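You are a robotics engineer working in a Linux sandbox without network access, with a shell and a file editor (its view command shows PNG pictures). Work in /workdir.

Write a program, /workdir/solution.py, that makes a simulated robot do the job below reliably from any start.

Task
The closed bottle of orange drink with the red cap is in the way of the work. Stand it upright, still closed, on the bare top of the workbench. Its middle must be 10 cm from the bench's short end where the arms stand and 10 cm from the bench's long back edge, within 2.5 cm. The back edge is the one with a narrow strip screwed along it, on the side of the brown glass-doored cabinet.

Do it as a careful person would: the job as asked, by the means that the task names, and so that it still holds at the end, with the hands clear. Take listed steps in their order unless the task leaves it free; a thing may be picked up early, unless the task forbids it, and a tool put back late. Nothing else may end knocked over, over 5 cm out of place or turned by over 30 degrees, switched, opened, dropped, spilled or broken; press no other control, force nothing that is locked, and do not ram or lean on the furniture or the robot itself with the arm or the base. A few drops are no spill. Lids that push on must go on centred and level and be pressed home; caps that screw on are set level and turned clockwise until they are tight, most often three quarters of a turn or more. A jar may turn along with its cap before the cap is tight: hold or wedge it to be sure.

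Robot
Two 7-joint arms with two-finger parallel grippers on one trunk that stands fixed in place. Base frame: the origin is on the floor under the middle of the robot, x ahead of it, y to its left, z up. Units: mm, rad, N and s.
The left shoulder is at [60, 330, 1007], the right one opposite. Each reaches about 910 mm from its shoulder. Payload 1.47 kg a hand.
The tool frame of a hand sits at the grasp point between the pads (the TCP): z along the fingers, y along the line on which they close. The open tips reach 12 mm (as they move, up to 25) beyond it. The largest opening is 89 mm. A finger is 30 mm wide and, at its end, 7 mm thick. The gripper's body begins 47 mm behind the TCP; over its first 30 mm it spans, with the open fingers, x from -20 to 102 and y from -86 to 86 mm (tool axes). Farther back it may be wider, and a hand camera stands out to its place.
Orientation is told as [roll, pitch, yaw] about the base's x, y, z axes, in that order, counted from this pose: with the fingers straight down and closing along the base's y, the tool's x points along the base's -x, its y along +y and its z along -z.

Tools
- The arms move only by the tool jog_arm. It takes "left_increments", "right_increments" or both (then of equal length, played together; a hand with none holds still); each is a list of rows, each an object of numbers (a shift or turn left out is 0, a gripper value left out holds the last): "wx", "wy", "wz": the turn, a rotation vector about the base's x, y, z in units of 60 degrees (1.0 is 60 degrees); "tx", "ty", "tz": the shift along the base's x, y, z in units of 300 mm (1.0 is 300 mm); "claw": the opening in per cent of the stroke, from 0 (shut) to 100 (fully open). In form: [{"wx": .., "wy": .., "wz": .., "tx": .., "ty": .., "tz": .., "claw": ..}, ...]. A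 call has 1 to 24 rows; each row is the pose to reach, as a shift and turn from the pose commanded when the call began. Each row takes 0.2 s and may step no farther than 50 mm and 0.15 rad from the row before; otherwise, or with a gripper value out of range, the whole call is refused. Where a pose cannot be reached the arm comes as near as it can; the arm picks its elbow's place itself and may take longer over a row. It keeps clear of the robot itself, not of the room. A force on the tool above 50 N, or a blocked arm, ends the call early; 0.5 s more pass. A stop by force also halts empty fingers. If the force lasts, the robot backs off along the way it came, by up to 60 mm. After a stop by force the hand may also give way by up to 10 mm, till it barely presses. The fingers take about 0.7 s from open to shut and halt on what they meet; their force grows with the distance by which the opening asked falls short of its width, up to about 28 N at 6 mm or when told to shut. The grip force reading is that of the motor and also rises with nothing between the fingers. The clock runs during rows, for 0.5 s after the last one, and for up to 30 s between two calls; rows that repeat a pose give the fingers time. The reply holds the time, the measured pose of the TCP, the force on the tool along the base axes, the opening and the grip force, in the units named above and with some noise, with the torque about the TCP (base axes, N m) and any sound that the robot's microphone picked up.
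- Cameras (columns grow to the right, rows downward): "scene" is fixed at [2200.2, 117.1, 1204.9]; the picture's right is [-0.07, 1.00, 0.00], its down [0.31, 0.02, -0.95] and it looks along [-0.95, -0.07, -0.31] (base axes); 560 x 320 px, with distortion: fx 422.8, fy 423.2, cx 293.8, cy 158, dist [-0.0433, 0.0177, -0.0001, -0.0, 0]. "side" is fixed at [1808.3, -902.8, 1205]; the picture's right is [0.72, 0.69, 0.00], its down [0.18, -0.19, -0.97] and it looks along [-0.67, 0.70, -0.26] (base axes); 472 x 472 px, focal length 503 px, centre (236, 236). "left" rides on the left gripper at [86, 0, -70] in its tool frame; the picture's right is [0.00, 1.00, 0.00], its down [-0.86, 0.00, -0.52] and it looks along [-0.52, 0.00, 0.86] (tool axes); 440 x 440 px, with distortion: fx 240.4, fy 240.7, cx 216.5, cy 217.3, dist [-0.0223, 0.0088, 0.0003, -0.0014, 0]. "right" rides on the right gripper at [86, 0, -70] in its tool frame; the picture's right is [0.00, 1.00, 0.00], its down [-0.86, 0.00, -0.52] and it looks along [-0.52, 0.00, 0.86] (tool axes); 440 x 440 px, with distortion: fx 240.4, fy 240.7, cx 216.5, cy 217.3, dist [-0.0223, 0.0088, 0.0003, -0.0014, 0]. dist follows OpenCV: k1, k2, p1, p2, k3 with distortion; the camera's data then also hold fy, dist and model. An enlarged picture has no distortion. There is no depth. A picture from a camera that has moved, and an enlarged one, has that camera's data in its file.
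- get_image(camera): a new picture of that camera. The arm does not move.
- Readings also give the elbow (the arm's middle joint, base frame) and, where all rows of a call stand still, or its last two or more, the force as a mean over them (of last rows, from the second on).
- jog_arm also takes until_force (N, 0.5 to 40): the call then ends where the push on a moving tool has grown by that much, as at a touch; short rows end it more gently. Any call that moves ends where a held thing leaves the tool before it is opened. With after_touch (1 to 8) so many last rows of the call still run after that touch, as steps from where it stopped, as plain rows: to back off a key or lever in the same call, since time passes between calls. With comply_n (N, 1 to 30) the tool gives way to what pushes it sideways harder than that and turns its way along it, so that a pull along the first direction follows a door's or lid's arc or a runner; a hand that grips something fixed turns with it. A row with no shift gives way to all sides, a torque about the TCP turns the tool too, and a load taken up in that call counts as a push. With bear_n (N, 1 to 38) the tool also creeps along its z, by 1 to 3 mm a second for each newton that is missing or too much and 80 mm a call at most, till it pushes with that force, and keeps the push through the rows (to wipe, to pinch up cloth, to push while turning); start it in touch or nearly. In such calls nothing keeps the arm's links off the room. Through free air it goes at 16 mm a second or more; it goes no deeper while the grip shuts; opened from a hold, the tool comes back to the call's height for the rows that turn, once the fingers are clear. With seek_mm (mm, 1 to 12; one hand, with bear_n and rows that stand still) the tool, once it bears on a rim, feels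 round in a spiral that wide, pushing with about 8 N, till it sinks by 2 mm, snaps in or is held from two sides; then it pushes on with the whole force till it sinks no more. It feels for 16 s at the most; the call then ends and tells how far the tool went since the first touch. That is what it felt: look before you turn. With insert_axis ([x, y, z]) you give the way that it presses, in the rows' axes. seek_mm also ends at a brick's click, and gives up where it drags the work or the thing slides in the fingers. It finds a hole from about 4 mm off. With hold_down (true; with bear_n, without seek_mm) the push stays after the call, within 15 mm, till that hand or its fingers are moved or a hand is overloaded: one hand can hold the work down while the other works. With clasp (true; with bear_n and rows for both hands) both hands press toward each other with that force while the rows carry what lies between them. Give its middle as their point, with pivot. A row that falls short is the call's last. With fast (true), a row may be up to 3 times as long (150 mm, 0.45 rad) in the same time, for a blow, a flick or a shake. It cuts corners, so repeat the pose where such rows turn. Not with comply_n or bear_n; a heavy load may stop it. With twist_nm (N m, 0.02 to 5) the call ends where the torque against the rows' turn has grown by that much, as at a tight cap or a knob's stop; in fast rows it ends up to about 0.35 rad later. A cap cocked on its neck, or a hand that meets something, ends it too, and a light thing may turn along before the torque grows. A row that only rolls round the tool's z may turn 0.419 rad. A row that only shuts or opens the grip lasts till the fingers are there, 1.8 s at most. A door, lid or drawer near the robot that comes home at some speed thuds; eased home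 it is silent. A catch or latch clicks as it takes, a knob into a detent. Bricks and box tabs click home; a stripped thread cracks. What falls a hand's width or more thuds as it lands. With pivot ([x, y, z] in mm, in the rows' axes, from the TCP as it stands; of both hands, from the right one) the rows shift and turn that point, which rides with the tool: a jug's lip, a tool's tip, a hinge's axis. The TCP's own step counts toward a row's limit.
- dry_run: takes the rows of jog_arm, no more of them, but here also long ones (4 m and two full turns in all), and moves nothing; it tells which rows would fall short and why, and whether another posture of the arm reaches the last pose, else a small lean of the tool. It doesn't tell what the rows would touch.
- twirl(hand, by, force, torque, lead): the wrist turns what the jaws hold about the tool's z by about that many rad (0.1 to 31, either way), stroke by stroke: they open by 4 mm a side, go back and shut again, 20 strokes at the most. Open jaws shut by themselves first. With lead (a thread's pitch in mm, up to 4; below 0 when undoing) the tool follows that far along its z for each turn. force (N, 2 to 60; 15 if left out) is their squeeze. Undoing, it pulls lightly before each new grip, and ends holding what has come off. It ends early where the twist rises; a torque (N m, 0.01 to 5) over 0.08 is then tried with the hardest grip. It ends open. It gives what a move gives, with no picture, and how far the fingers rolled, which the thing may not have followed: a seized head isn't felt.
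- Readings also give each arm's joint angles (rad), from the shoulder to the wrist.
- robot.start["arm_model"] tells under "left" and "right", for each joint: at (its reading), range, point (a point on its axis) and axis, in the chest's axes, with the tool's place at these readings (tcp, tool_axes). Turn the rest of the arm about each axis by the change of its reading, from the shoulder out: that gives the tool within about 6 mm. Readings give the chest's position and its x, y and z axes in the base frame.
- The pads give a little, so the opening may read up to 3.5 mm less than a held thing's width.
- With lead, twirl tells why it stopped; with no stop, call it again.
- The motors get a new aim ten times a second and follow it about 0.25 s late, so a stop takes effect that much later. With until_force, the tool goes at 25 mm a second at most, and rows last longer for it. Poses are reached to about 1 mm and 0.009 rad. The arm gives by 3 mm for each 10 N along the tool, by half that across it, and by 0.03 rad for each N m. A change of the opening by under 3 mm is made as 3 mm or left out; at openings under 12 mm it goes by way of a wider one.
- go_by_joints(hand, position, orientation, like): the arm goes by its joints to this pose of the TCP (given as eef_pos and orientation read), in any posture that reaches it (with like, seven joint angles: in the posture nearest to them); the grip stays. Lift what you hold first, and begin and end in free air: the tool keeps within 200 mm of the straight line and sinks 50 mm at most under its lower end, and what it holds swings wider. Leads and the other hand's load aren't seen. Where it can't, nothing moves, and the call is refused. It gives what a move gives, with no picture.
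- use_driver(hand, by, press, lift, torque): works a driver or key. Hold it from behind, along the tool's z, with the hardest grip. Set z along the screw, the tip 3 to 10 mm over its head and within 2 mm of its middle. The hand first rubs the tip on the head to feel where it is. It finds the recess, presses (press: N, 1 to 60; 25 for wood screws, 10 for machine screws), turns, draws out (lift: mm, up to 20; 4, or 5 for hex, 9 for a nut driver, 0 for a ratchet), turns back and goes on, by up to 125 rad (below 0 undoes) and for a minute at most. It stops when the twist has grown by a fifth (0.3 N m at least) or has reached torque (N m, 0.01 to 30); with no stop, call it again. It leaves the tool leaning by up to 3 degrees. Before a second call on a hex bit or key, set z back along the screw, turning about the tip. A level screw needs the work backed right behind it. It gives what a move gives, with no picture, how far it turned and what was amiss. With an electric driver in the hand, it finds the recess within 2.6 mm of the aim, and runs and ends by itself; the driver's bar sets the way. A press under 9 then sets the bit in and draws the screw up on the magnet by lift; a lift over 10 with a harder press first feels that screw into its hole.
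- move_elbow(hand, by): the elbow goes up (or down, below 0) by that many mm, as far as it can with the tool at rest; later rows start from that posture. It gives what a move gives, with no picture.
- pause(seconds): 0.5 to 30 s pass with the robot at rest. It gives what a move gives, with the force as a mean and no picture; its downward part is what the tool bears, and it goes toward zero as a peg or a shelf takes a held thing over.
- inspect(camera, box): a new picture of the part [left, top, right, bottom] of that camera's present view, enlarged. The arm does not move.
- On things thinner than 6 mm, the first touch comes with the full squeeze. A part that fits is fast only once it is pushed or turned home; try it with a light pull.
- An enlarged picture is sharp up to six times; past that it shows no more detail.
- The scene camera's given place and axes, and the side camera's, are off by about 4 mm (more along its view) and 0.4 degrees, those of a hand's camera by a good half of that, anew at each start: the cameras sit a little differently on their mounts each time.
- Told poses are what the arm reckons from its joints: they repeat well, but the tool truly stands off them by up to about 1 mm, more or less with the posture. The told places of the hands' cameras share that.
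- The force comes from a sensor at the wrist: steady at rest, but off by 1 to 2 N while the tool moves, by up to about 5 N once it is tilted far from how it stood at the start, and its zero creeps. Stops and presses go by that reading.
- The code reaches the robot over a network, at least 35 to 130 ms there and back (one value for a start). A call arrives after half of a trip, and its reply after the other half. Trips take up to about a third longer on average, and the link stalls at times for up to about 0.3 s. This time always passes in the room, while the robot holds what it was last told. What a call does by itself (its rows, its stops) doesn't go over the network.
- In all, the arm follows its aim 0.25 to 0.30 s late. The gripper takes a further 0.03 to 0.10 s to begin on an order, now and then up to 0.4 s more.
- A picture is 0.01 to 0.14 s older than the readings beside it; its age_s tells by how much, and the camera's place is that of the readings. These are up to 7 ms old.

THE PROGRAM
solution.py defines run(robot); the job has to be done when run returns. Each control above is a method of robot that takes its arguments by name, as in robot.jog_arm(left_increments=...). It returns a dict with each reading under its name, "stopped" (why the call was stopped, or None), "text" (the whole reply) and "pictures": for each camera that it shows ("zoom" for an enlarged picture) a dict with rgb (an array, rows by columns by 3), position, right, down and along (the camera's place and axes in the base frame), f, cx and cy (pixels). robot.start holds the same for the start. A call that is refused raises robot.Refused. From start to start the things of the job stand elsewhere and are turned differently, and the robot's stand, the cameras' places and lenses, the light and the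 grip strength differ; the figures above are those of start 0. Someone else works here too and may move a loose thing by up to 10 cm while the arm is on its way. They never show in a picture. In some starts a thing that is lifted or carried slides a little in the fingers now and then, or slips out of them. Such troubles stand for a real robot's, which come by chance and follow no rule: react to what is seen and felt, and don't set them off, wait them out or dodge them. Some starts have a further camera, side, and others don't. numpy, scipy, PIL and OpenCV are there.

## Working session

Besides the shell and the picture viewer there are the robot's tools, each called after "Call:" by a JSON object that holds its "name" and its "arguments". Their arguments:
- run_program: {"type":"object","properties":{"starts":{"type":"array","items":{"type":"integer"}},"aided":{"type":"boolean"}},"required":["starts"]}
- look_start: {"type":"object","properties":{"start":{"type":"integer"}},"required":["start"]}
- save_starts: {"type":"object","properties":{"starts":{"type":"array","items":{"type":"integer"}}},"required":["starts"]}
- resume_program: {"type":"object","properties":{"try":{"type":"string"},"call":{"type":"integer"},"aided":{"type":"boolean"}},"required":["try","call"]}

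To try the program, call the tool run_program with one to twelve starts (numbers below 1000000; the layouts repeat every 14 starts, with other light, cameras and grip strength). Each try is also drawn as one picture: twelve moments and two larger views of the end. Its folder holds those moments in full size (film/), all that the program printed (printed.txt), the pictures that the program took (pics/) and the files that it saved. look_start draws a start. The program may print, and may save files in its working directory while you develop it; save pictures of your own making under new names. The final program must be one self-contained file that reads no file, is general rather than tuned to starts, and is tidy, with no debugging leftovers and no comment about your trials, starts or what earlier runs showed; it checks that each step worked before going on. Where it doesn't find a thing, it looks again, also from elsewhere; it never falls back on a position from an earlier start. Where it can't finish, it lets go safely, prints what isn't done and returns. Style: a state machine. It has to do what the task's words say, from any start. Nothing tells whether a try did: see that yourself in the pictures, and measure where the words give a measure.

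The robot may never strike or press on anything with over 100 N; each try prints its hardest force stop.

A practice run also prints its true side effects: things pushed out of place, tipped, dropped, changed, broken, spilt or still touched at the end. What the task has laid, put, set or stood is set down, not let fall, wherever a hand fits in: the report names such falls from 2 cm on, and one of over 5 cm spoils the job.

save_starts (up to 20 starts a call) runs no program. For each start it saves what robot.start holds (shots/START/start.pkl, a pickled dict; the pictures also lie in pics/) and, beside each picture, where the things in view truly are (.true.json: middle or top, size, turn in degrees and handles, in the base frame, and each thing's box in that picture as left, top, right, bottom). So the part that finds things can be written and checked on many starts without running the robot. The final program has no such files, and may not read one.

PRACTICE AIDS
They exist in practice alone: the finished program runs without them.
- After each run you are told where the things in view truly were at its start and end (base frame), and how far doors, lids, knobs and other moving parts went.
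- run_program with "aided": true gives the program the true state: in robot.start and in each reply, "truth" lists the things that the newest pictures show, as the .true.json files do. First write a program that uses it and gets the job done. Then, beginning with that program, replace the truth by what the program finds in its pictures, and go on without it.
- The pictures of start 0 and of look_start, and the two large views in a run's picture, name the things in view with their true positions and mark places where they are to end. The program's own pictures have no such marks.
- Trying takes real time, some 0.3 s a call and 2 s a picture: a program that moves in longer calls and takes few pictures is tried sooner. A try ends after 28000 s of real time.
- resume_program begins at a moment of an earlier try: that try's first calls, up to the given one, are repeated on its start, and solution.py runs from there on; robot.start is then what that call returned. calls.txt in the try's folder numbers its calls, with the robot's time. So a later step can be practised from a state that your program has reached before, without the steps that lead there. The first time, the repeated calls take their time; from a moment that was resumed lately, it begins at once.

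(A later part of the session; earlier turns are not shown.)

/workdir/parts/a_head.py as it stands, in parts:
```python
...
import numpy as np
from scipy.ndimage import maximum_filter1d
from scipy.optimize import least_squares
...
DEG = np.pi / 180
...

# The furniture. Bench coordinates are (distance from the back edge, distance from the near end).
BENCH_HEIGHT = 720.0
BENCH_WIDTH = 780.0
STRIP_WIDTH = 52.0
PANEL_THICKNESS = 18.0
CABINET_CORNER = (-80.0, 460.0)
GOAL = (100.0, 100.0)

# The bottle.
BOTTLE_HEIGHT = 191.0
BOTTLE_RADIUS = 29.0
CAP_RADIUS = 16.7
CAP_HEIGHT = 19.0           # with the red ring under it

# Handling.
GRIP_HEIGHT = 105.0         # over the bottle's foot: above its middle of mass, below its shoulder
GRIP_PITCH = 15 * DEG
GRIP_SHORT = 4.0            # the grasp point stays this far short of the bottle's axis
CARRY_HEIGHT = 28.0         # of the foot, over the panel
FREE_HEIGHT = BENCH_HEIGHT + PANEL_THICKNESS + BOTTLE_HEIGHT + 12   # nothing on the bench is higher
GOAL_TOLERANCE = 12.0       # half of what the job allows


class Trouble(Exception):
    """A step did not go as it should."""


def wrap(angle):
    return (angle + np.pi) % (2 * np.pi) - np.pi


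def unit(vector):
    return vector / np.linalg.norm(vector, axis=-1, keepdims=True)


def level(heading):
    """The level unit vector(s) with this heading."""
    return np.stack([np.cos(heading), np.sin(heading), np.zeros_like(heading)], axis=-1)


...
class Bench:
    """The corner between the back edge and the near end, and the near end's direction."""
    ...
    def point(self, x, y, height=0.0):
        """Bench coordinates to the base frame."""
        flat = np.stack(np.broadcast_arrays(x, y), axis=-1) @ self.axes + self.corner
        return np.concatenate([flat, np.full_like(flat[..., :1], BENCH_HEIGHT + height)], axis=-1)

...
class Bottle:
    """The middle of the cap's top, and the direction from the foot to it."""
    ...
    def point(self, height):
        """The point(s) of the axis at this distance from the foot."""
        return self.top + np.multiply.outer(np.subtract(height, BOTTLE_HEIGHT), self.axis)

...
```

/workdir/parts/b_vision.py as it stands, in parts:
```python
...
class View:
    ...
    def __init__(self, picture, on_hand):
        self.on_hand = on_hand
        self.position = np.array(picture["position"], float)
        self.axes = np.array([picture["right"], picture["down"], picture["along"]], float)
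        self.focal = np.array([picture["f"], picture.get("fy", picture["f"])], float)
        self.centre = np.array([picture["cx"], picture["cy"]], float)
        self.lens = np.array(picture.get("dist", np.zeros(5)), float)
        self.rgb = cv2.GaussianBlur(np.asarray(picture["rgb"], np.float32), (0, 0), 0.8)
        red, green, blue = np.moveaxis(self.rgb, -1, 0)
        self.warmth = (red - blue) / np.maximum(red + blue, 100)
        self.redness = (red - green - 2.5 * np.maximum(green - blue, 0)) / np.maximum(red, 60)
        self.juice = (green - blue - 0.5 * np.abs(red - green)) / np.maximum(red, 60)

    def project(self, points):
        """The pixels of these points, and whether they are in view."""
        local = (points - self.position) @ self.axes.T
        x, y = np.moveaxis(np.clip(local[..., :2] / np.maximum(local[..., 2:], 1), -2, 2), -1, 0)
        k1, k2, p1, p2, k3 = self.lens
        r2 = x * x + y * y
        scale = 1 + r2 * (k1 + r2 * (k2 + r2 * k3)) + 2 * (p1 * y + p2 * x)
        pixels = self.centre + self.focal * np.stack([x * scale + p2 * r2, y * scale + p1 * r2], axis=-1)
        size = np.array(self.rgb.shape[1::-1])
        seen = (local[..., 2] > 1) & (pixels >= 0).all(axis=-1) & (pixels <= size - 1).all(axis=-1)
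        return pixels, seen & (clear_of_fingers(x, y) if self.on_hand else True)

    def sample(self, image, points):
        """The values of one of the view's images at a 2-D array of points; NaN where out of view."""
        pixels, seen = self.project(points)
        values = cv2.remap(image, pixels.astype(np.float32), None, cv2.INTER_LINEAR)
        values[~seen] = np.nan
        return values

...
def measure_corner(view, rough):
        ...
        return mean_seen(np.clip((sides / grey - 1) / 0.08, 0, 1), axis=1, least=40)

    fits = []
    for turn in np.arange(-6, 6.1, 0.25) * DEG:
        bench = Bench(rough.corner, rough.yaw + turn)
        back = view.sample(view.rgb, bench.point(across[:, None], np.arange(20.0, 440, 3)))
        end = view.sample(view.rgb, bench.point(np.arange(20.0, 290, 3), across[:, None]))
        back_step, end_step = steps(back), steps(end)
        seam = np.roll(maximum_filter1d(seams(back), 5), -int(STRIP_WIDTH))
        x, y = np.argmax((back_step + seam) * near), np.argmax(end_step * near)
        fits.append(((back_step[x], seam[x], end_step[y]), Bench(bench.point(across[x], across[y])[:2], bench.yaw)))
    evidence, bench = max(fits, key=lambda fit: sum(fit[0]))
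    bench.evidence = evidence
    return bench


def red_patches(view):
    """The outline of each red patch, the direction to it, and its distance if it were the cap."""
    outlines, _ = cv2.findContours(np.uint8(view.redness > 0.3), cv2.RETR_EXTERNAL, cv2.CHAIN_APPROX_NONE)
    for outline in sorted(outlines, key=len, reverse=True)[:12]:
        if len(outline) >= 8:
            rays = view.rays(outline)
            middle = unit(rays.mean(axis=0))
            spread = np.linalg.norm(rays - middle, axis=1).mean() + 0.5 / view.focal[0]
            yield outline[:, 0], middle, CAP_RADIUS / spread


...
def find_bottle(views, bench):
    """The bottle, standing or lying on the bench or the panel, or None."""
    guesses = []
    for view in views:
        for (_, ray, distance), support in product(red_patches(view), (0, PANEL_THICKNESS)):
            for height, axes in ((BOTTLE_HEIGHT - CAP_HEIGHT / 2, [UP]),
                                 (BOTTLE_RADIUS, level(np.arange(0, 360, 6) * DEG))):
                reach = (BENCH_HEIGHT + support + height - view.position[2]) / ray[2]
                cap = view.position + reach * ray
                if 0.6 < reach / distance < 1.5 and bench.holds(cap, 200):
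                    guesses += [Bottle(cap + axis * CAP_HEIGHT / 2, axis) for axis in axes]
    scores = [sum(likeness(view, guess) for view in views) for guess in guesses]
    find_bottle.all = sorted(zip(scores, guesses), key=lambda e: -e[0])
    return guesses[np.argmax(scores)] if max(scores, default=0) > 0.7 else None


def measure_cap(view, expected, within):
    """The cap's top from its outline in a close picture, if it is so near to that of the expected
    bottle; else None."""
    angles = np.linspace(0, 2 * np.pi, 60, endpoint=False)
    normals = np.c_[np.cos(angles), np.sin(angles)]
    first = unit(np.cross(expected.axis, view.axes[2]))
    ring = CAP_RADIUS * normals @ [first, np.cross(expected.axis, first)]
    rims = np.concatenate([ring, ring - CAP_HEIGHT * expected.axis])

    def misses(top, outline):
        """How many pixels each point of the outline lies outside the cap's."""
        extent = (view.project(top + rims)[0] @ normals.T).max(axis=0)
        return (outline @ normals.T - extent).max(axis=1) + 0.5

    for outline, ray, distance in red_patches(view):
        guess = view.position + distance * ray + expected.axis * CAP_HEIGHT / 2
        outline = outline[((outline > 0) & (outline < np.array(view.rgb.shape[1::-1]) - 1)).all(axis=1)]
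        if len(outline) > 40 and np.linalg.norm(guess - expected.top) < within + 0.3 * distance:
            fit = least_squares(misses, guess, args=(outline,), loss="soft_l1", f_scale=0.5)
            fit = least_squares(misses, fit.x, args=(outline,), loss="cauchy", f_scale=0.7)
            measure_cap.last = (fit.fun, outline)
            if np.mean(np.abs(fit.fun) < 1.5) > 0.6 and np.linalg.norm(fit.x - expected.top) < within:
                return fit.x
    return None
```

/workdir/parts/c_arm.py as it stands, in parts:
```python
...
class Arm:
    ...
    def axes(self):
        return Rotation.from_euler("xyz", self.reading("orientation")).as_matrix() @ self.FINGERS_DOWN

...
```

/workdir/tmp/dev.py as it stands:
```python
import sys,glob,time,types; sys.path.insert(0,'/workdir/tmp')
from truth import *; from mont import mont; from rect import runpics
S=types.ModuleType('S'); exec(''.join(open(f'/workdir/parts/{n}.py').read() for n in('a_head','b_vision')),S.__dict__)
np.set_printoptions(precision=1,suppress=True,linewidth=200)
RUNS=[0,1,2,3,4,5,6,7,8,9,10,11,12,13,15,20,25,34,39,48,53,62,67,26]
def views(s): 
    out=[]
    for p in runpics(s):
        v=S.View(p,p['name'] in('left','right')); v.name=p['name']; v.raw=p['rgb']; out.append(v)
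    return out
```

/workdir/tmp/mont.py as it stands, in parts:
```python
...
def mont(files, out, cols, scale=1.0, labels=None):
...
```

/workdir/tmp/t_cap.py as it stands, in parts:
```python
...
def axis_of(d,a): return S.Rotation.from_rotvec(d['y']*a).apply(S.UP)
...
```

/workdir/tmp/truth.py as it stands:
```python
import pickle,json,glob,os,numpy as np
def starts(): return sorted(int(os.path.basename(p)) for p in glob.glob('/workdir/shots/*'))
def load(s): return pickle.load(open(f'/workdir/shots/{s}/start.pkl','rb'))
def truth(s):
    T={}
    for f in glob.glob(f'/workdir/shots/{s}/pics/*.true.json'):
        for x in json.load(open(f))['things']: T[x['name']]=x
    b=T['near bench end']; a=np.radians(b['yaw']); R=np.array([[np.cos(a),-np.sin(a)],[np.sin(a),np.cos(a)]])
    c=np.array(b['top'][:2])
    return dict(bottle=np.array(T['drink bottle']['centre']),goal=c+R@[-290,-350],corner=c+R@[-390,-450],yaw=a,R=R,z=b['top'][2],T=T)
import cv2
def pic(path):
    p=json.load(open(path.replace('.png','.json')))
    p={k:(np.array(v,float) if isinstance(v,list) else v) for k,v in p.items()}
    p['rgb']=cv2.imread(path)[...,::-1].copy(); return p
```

View /workdir/tmp/m.png

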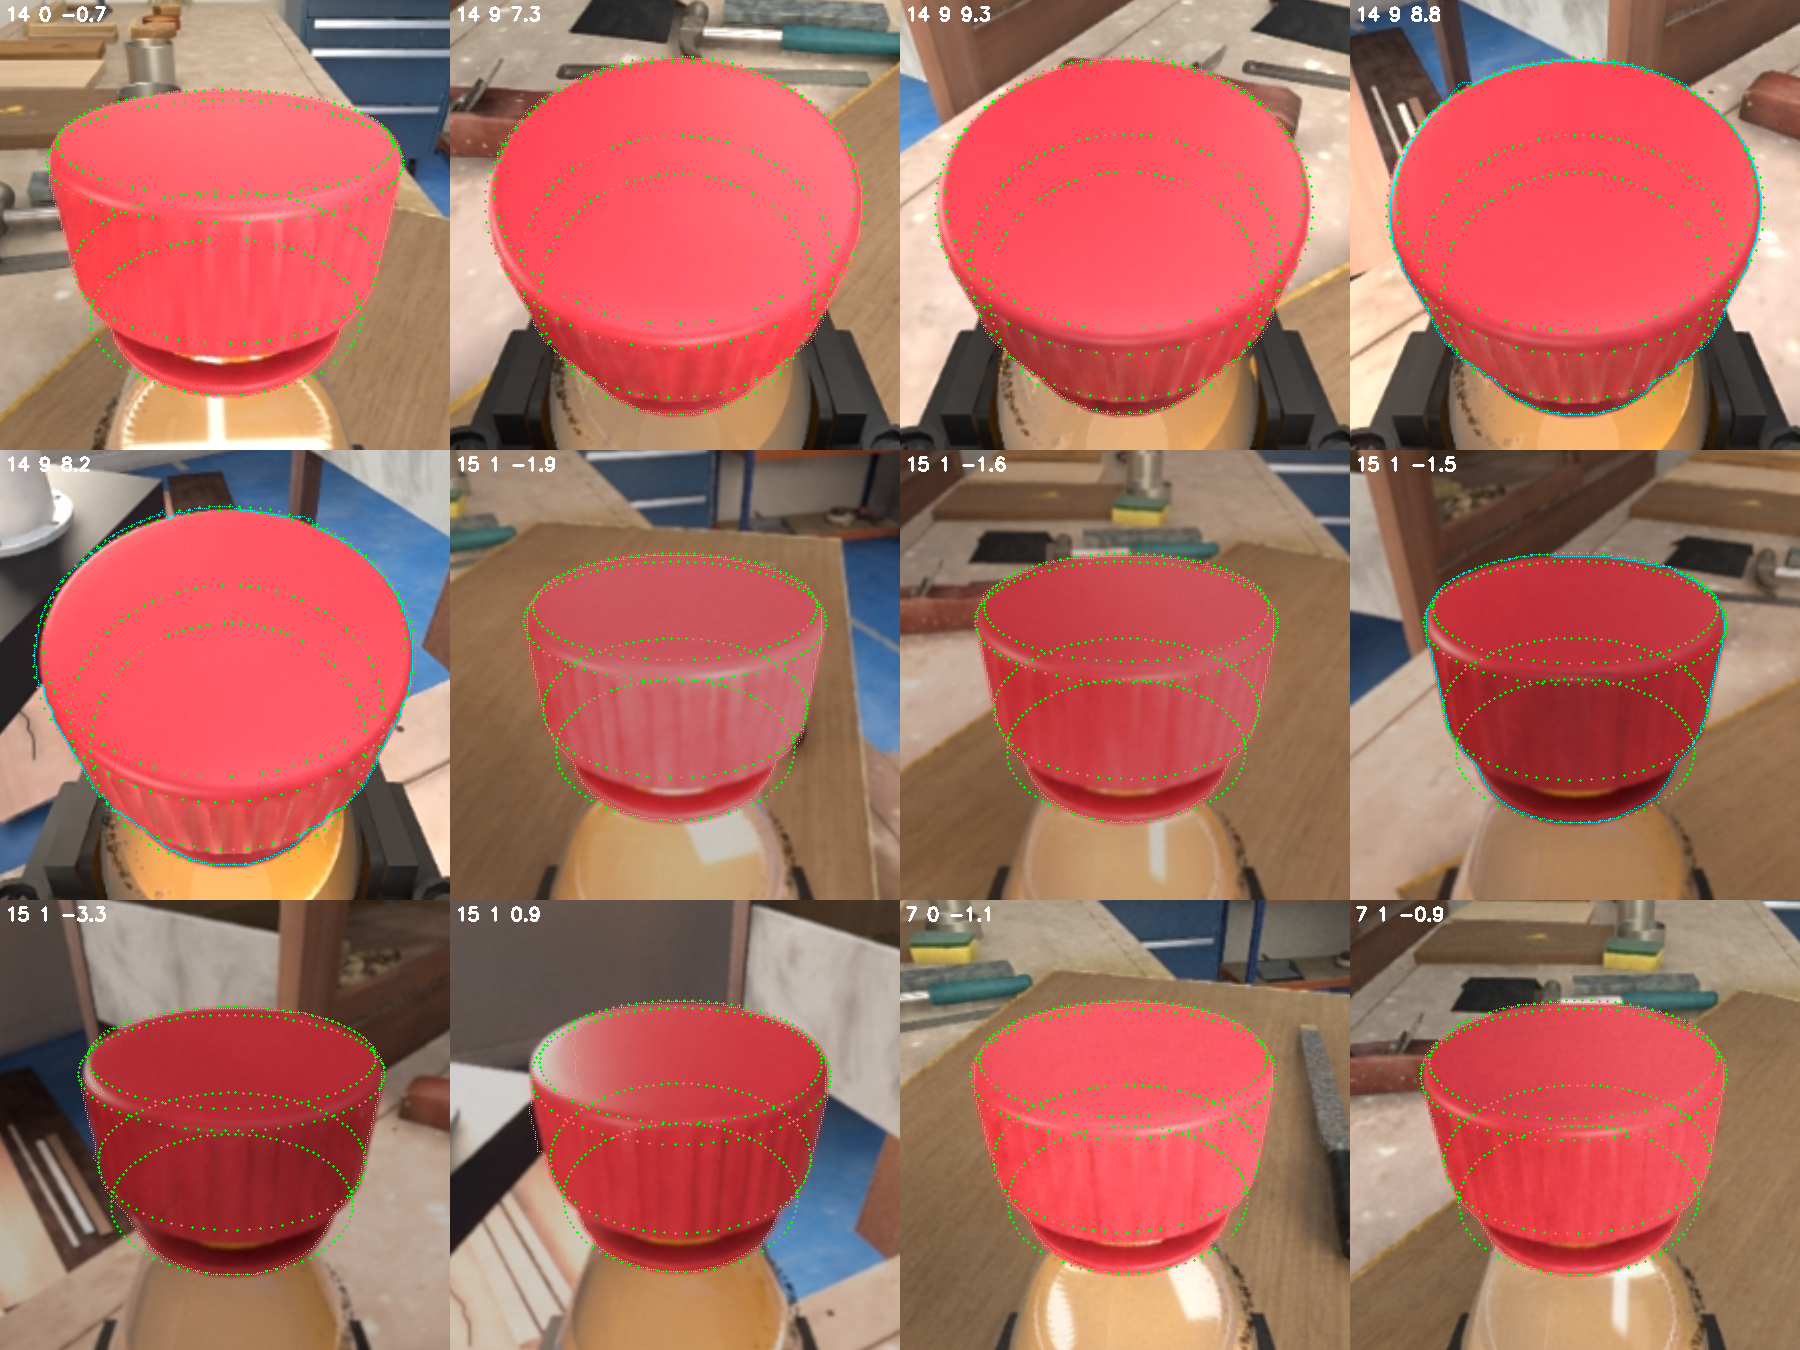

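```bash
cd /workdir/tmp && cat > t_cap3.py <<'EOF'
from t_cap import *
def miss2(v,o,top,axis,x):
    a=S.unit(np.cross(axis,v.axes[2])); ring=N@[a,np.cross(axis,a)]; out=[]
    for rings in ([(x[0],0),(x[1],x[2]),(x[1],x[3])],[(x[4],x[3]),(x[4],x[5])]):
        P=np.concatenate([top+r*ring-h*axis for r,h in rings])
        out.append(((o-x[6])@N.T-(v.project(P)[0]@N.T).max(0)).max(1))
    return np.minimum(*out)+x[7]
def outline(d,mode):
    v=d['v']; r,g,b=np.moveaxis(v.rgb,-1,0)
    m=v.redness>0.3
    if mode:
        lin=v.redness*np.maximum(r,60); pm=cv2.drawContours(np.zeros(m.shape,np.uint8),[d['o0'][:,None]],-1,1,-1)>0
        if mode==1: m=m&(lin>0.4*np.median(lin[pm]))
        if mode==2: m=m&(lin>0.5*cv2.dilate(lin,np.ones((5,5))))
        m&=pm
    return max(cv2.findContours(np.uint8(m),cv2.RETR_EXTERNAL,cv2.CHAIN_APPROX_NONE)[0],key=len)[:,0]
for d in D: d['o0']=d['o']
C=[d for d in D if d['tilt']==0 and d['name'] in('go','pre','near','in','weigh')]
SS=sorted({d['s'] for d in C})
for mode in (0,1,2):
    for d in D: d['o']=outline(d,mode)
    def res(x):
        o=x[9:].reshape(-1,3); out=[]
        for d in C:
            st=max(1,len(d['o'])//60)
            out.append(miss2(d['v'],d['o'][::st],d['centre']+[0,0,97+x[8]]+o[SS.index(d['s'])]@d['v'].axes,S.UP,x)*min(1,np.linalg.norm(d['centre']+[0,0,97]-d['v'].position)/200))
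        return np.concatenate(out+[o.ravel()*0.5])
    x=least_squares(res,np.r_[15.5,17,1.5,14.5,14.5,22,-.3,.5,0,np.zeros(3*len(SS))],loss='soft_l1',f_scale=.5,max_nfev=20).x
    print('mode',mode,x[:9],x[9:].reshape(-1,3).mean(0)); E=[];M=[]
    for d in D:
        if d['name'] in('in','shut','weigh','carry'):
            g=np.r_[d['tcp']+[0,0,80],0]
            f=lambda q:miss2(d['v'],d['o'],q[:3],axis_of(d,q[3]/100),x)
            q=least_squares(f,g,loss='soft_l1').x; q=least_squares(f,q,loss='cauchy',f_scale=.7).x
            E.append((d['s'],d['tilt'],np.degrees(q[3]/100))); M.append((np.median(abs(f(q))),np.mean(abs(f(q))<1.5)))
    E=np.array(E); M=np.array(M); print(M.mean(0),M.min(0))
    for s in SS: print(s,E[E[:,0]==s,2].round(1),E[E[:,0]==s,1].astype(int))
    for nm in('go','pre','near'):
        e=[]
        for d in D:
            if d['name']==nm:
                t=d['centre']+[0,0,97]; q=least_squares(lambda q:miss2(d['v'],d['o'],q,S.UP,x),t,loss='soft_l1',f_scale=.5).x
                h=np.cross(d['y'],S.UP); e.append([(q-t)@h,(q-t)@d['y'],(q-t)[2]])
        print(nm,np.mean(e,0),np.std(e,0))
EOF
python t_cap3.py
```

```text
mode 0 [16.14 17.25  1.64 13.7  16.86 19.61 -0.23  0.87  1.5 ] [-1.2  -0.82  1.89]
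[0.56 0.8 ] [0.29 0.61]
3 [ 0.3  0.1 -0.3 -0.8  0.6 -0.5  0.3  0.1] [0 0 0 0 0 0 0 0]
4 [-0.9 -1.3 -1.1 -1.1  0.3 -1.4  0.5  0. ] [0 0 1 0 0 0 1 1]
7 [-0.7 -1.1 -1.  -0.8 -0.7 -2.  -0.2 -0. ] [0 0 1 1 1 1 0 0]
8 [-0.4 -0.8 -1.9 -0.7 -0.4 -1.7  0.2  0.8] [0 0 1 0 0 0 0 0]
10 [-0.4 -0.8 -0.7 -1.3 -0.4 -1.3  0.1  0.4] [0 0 1 1 1 1 1 0]
12 [-0.8 -0.8 -0.7 -0.4  0.4 -1.6  1.   1.1] [0 0 1 0 1 0 0 0]
13 [-0.5 -1.2 -1.5 -0.6 -0.3 -1.1  0.2 -0.1] [0 0 0 0 0 0 0 0]
14 [-0.7 -0.5  7.6  7.   9.   8.5  8.2 12.8] [ 0  0  8  9  9  9  9 11]
15 [-1.6 -1.8 -2.1 -1.5 -1.8 -3.1  0.2 -0.2] [0 1 1 1 1 1 1 1]
16 [-0.   0.2  0.2  0.2 -1.3 -0.7 -0.  -1.1] [0 0 0 0 0 0 0 0]
17 [-1.1 -1.3 -1.2 -1.  -0.5 -1.   1.   0.8] [0 0 0 0 0 0 0 0]
18 [-0.4 -0.8 -1.1 -0.4 -0.9 -1.3 -0.8  0. ] [0 0 1 0 1 1 1 0]
go [-2.19 -1.14  0.43] [3.17 1.85 4.4 ]
pre [-1.47 -1.18  0.91] [2.48 1.93 3.34]
near [-1.86 -1.36  0.63] [1.72 1.87 3.17]
mode 1 [16.21 17.21  1.72 13.72 16.75 19.57 -0.25  0.95  1.31] [-1.19 -0.84  1.76]
[0.46 0.83] [0.32 0.68]
3 [ 0.2  0.1 -0.1 -0.6  0.3  0.1  0.5  0.2] [0 0 0 0 0 0 0 0]
4 [-0.5 -0.9 -0.9 -0.8 -0.1 -0.8 -0.3 -0.2] [0 0 1 0 0 0 1 1]
7 [-0.5 -0.9 -0.9 -1.  -0.8 -1.4  0.1  0.1] [0 0 1 1 1 1 0 0]
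8 [-0.2 -0.7 -1.5 -0.5 -0.2 -1.2  0.1 -0.4] [0 0 1 0 0 0 0 0]
10 [ 0.1 -0.4 -0.6 -1.1 -0.3 -0.8  0.2  0.4] [0 0 1 1 1 1 1 0]
12 [-0.8 -0.8 -0.9 -0.2 -0.2 -0.9  0.7  0.8] [0 0 1 0 1 0 0 0]
13 [-0.4 -0.8 -1.  -0.5 -0.1 -0.3 -0.1 -0.1] [0 0 0 0 0 0 0 0]
14 [-0.4 -0.2  7.6  8.   9.   8.4  9.  10.9] [ 0  0  8  9  9  9  9 11]
15 [-1.5 -1.6 -1.9 -1.4 -1.7 -2.4 -0.3 -0.6] [0 1 1 1 1 1 1 1]
16 [-0.3 -0.3 -0.4 -0.2 -0.7 -0.  -0.3 -0.2] [0 0 0 0 0 0 0 0]
17 [-1.  -1.1 -0.9 -0.9 -0.4 -0.5  0.8  0.4] [0 0 0 0 0 0 0 0]
18 [-0.3 -0.7 -1.1 -0.5 -0.8 -0.8 -0.7 -0. ] [0 0 1 0 1 1 1 0]
go [-2.24 -1.14  0.29] [2.59 1.88 3.83]
pre [-1.62 -1.18  0.76] [2.   1.96 3.19]
near [-1.86 -1.34  0.53] [1.5  1.91 3.07]
mode 2 [16.14 17.12  1.62 13.2  16.66 19.6  -0.21  1.07  1.33] [-1.19 -0.75  1.63]
[0.43 0.83] [0.27 0.68]
3 [ 0.1 -0.2 -0.3 -0.7  0.3 -0.2  0.5  0. ] [0 0 0 0 0 0 0 0]
4 [-0.7 -0.9 -1.1 -0.9 -0.1 -0.6 -0.4 -0.3] [0 0 1 0 0 0 1 1]
7 [-0.6 -1.  -0.9 -1.  -1.1 -1.2 -0.2 -0.2] [0 0 1 1 1 1 0 0]
8 [-0.3 -0.7 -1.3 -1.  -0.5 -1.  -0.2 -0.5] [0 0 1 0 0 0 0 0]
10 [-0.3 -0.6 -0.7 -1.2 -0.6 -0.8 -0.3 -0.3] [0 0 1 1 1 1 1 0]
12 [-0.8 -0.6 -0.8 -0.3 -0.4 -1.   0.4  0.4] [0 0 1 0 1 0 0 0]
13 [-0.5 -0.8 -1.  -0.6 -0.4 -0.5 -0.1 -0.2] [0 0 0 0 0 0 0 0]
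14 [-0.3 -0.1  7.8  8.   8.8  8.4  8.1 10.9] [ 0  0  8  9  9  9  9 11]
15 [-1.5 -1.5 -1.8 -1.4 -1.5 -2.1 -0.5 -0.9] [0 1 1 1 1 1 1 1]
16 [-0.4 -0.4 -0.2 -0.2 -0.6  0.  -0.5 -0.5] [0 0 0 0 0 0 0 0]
17 [-1.1 -1.1 -0.8 -0.8 -0.4 -0.9  0.5  0.2] [0 0 0 0 0 0 0 0]
18 [-0.4 -1.  -1.1 -0.6 -1.1 -0.9 -0.8 -0.1] [0 0 1 0 1 1 1 0]
go [-1.9  -1.15  0.45] [2.25 1.9  3.69]
pre [-1.47 -1.19  0.79] [1.87 1.97 3.19]
near [-1.71 -1.33  0.59] [1.5  1.92 3.08]
```

```bash
cd /workdir && python - <<'EOF'
s=open('parts/a_head.py').read()
a=s.index('# The furniture.'); b=s.index('class Trouble')
s=s[:a]+'''# The furniture. Bench coordinates are (distance from the back edge, distance from the near end).
BENCH_HEIGHT = 720.0
BENCH_WIDTH = 780.0
STRIP_WIDTH = 52
PANEL_THICKNESS = 18.0      # a loose panel covers part of the top
TOOL_HEIGHT = 75.0          # of the highest tool on the bench
CABINET_CORNER = (-80.0, 460.0)
GOAL = (100.0, 100.0)
GOAL_TOLERANCE = 12.0       # half of what the job allows

# The bottle.
BOTTLE_HEIGHT = 192.0
BOTTLE_RADIUS = 29.0
CAP_RADIUS = 17.0
CAP_HEIGHT = 19.6           # with the red ring under it
CAP_RIMS = ((16.2, 0.0), (17.1, 1.7), (16.8, CAP_HEIGHT))       # radius, depth under the top

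# Handling.
GRIP_HEIGHT = 108.0         # over the bottle's foot: above its middle of mass, below its shoulder
GRIP_PITCH = 15 * DEG
GRIP_OPENING = (25.0, 60.0)     # what the fingers read while they have the bottle
APPROACH = (140.0, 95.0, 50.0, 4.0)     # the hand stops and looks this far short of the bottle's axis
CARRY_HEIGHT = BENCH_HEIGHT + PANEL_THICKNESS + 20      # of the bottle's foot
CARRY_LEG = 100.0
FREE_HEIGHT = BENCH_HEIGHT + PANEL_THICKNESS + BOTTLE_HEIGHT + 12   # nothing on the bench is higher
LOOK_HEIGHT = FREE_HEIGHT + 85
REACH = 900.0
CAMERA_PLACE = np.array([86.0, 0.0, -70.0])     # in the tool frame
CAMERA_AXES = np.array([[0, 1, 0], [-0.86, 0, -0.52], [-0.52, 0, 0.86]])

MOST_TROUBLES = 8
MOST_ATTEMPTS = 8


'''+s[b:]
open('parts/a_head.py','w').write(s)

s=open('parts/b_vision.py').read()
a=s.index('def measure_cap')
s=s[:a]+'''def measure_bottle(view, expected, within, hinge=None):
    """The bottle from the outline of its cap in a close picture, or None if no cap is so near to the
    expected one. It may have turned about the direction `hinge`."""
    angles = np.linspace(0, 2 * np.pi, 90, endpoint=False)
    normals = np.c_[np.cos(angles), np.sin(angles)]

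    def bottle(fit):
        turn = np.zeros(3) if hinge is None else hinge * fit[3] * DEG
        return Bottle(fit[:3], Rotation.from_rotvec(turn).apply(expected.axis))

    def misses(fit, outline):
        """How many pixels each point of the outline lies outside the cap's."""
        axis = bottle(fit).axis
        first = unit(np.cross(axis, view.axes[2]))
        ring = normals @ [first, np.cross(axis, first)]
        rims = np.concatenate([fit[:3] + radius * ring - depth * axis for radius, depth in CAP_RIMS])
        return (outline @ normals.T - (view.project(rims)[0] @ normals.T).max(axis=0)).max(axis=1) + 0.9

    for outline, ray, distance in red_patches(view):
        fit = view.position + distance * ray + expected.axis * CAP_HEIGHT / 2
        outline = outline[((outline > 0) & (outline < view.size - 1)).all(axis=1)]
        if len(outline) < 35 or np.linalg.norm(fit - expected.top) > within + 0.4 * distance:
            continue
        fit = fit if hinge is None else np.r_[fit, 0]
        for loss in ("soft_l1", "cauchy"):
            fit = least_squares(misses, fit, args=(outline,), loss=loss, f_scale=0.7, max_nfev=40).x
        measure_bottle.last = np.mean(np.abs(misses(fit, outline)) < 1.5)
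        if np.mean(np.abs(misses(fit, outline)) < 1.5) > 0.5 and np.linalg.norm(fit[:3] - expected.top) < within:
            return bottle(fit)
    return None


def is_bare(views, spot):
    """Whether a picture shows plain wood all round this spot, with no thing and no edge on it."""
    rings = np.multiply.outer(np.linspace(5, 55, 11), level(np.arange(0, 360, 10) * DEG))
    disc = np.r_[spot[:2], BENCH_HEIGHT + PANEL_THICKNESS] + rings
    for view in views:
        colours = view.sample(view.rgb, disc).reshape(-1, 3)
        if view.on_hand and np.isfinite(colours).all():
            usual = np.median(colours, axis=0)
            oddness = np.linalg.norm(colours - usual, axis=1) / np.linalg.norm(usual)
            if usual[0] > 1.1 * usual[2] and np.percentile(oddness, 98) < 0.12:
                return True
    return False
'''
s=s.replace('''        self.redness = (red - green - 2.5 * np.maximum(green - blue, 0)) / np.maximum(red, 60)
''','''        excess = red - green - 2.5 * np.maximum(green - blue, 0)
        self.redness = excess / np.maximum(red, 60)
        self.red = np.uint8((self.redness > 0.3) & (excess > 0.5 * maximum_filter(excess, 5)))
''').replace("np.uint8(view.redness > 0.3)","view.red").replace("maximum_filter1d(seams","maximum_filter(seams").replace("-int(STRIP_WIDTH)","-STRIP_WIDTH")
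s=s.replace('''        size = np.array(self.rgb.shape[1::-1])
''','').replace("(pixels <= size - 1)","(pixels <= self.size - 1)").replace('''        red, green, blue = np.moveaxis''','''        self.size = np.array(self.rgb.shape[1::-1])
        red, green, blue = np.moveaxis''')
s=s.replace("pixels = self.centre + self.focal","pixels = self.centre + self.focal").replace('''picture["cy"]], float)''','''picture["cy"]], float) - 0.25''')
s=s.replace('''    for view in views:
        for (_, ray''','''    for view in (view for view in views if view.on_hand):
        for (_, ray''')
open('parts/b_vision.py','w').write(s)
s=open('parts/a_head.py').read().replace('maximum_filter1d','maximum_filter'); open('parts/a_head.py','w').write(s)
EOF
cat > tmp/t_cap4.py <<'EOF'
from t_cap import *
E={}
for d in D:
    t=d['centre']+[0,0,98]; hinge=d['y'] if d['name'] in('in','shut','weigh','carry') else None
    t0=time.time(); b=S.measure_bottle(d['v'],S.Bottle(t+[5,5,5]),60,hinge)
    if b is None: print('none',d['f'],S.measure_bottle.last); continue
    h=np.cross(d['y'],S.UP); e=b.point(94)-d['centre']; tilt=-np.degrees(np.arcsin(b.axis@h))
    E.setdefault(d['name'],[]).append([e@h,e@d['y'],e[2],abs(tilt)-d['tilt'],S.measure_bottle.last,time.time()-t0])
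for k,e in E.items(): print(k,len(e),np.mean(e,0),np.std(e,0),np.abs(e).max(0),np.min(e,0)[4])
EOF
cat > tmp/t_bare.py <<'EOF'
from dev import *
ims=[]
for s in (0,3,6,11,12,15,26,53):
    V=views(s); t=truth(s); B=S.Bench(t['corner'],t['yaw'])
    X,Y=np.meshgrid(np.arange(-100,900,2.5),np.arange(800,-200,-2.5)); G=B.point(X,Y,18)
    im=np.zeros(X.shape+(3,),np.uint8)
    for v in V:
        if v.on_hand:
            c=v.sample(v.rgb,G); m=np.isfinite(c[...,0]); im[m]=c[m][:,::-1]
    for x in range(-50,900,25):
        for y in range(-150,800,25):
            if S.is_bare(V[-6:],B.point(x,y)): cv2.circle(im,(int((x+100)/2.5),int((800-y)/2.5)),2,(0,255,0),-1)
    ims.append(im)
mont(ims,'m.png',4)
EOF
cd tmp && python t_cap4.py && python t_bare.py
```

```text
go 12 [-4.   -1.12 -2.16  0.    1.    0.01] [2.28 1.9  3.72 0.   0.   0.  ] [8.09 4.34 6.84 0.   1.   0.01] 1.0
over 12 [-3.85 -1.12 -2.17  0.    1.    0.01] [2.36 1.84 3.88 0.   0.   0.  ] [8.64 4.42 7.22 0.   1.   0.01] 1.0
pre 12 [-2.85 -1.17 -0.71  0.    1.    0.01] [1.93 1.97 3.24 0.   0.   0.  ] [5.57 4.76 5.46 0.   1.   0.01] 0.9882352941176471
near 12 [-2.32 -1.33 -0.65  0.    1.    0.01] [1.51 1.94 3.11 0.   0.   0.  ] [4.67 4.56 5.56 0.   1.   0.02] 0.9921568627450981
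in 12 [ 0.17 -1.21 -0.27  0.93  0.99  0.02] [0.87 1.95 2.89 0.35 0.02 0.  ] [1.79 4.65 4.71 1.57 1.   0.03] 0.9315673289183223
shut 12 [-0.26 -1.14 -0.25  1.07  0.81  0.02] [1.29 1.75 2.86 0.36 0.01 0.  ] [3.74 3.99 4.86 1.81 0.83 0.02] 0.7923728813559322
weigh 24 [-0.96 -1.05 -0.17  0.6   0.76  0.02] [1.73 1.67 2.8  0.46 0.07 0.01] [4.67 3.93 5.12 1.47 0.86 0.04] 0.5806451612903226
carry 48 [-0.81 -1.24 -0.32  0.61  0.78  0.02] [1.54 1.73 2.82 0.52 0.05 0.01] [4.5  4.25 5.14 1.61 0.87 0.05] 0.6323529411764706
back 24 [-1.77 -1.02 -0.12  0.    0.96  0.01] [2.   1.64 3.28 0.   0.07 0.  ] [5.31 3.52 5.75 0.   1.   0.02] 0.6591639871382636
```

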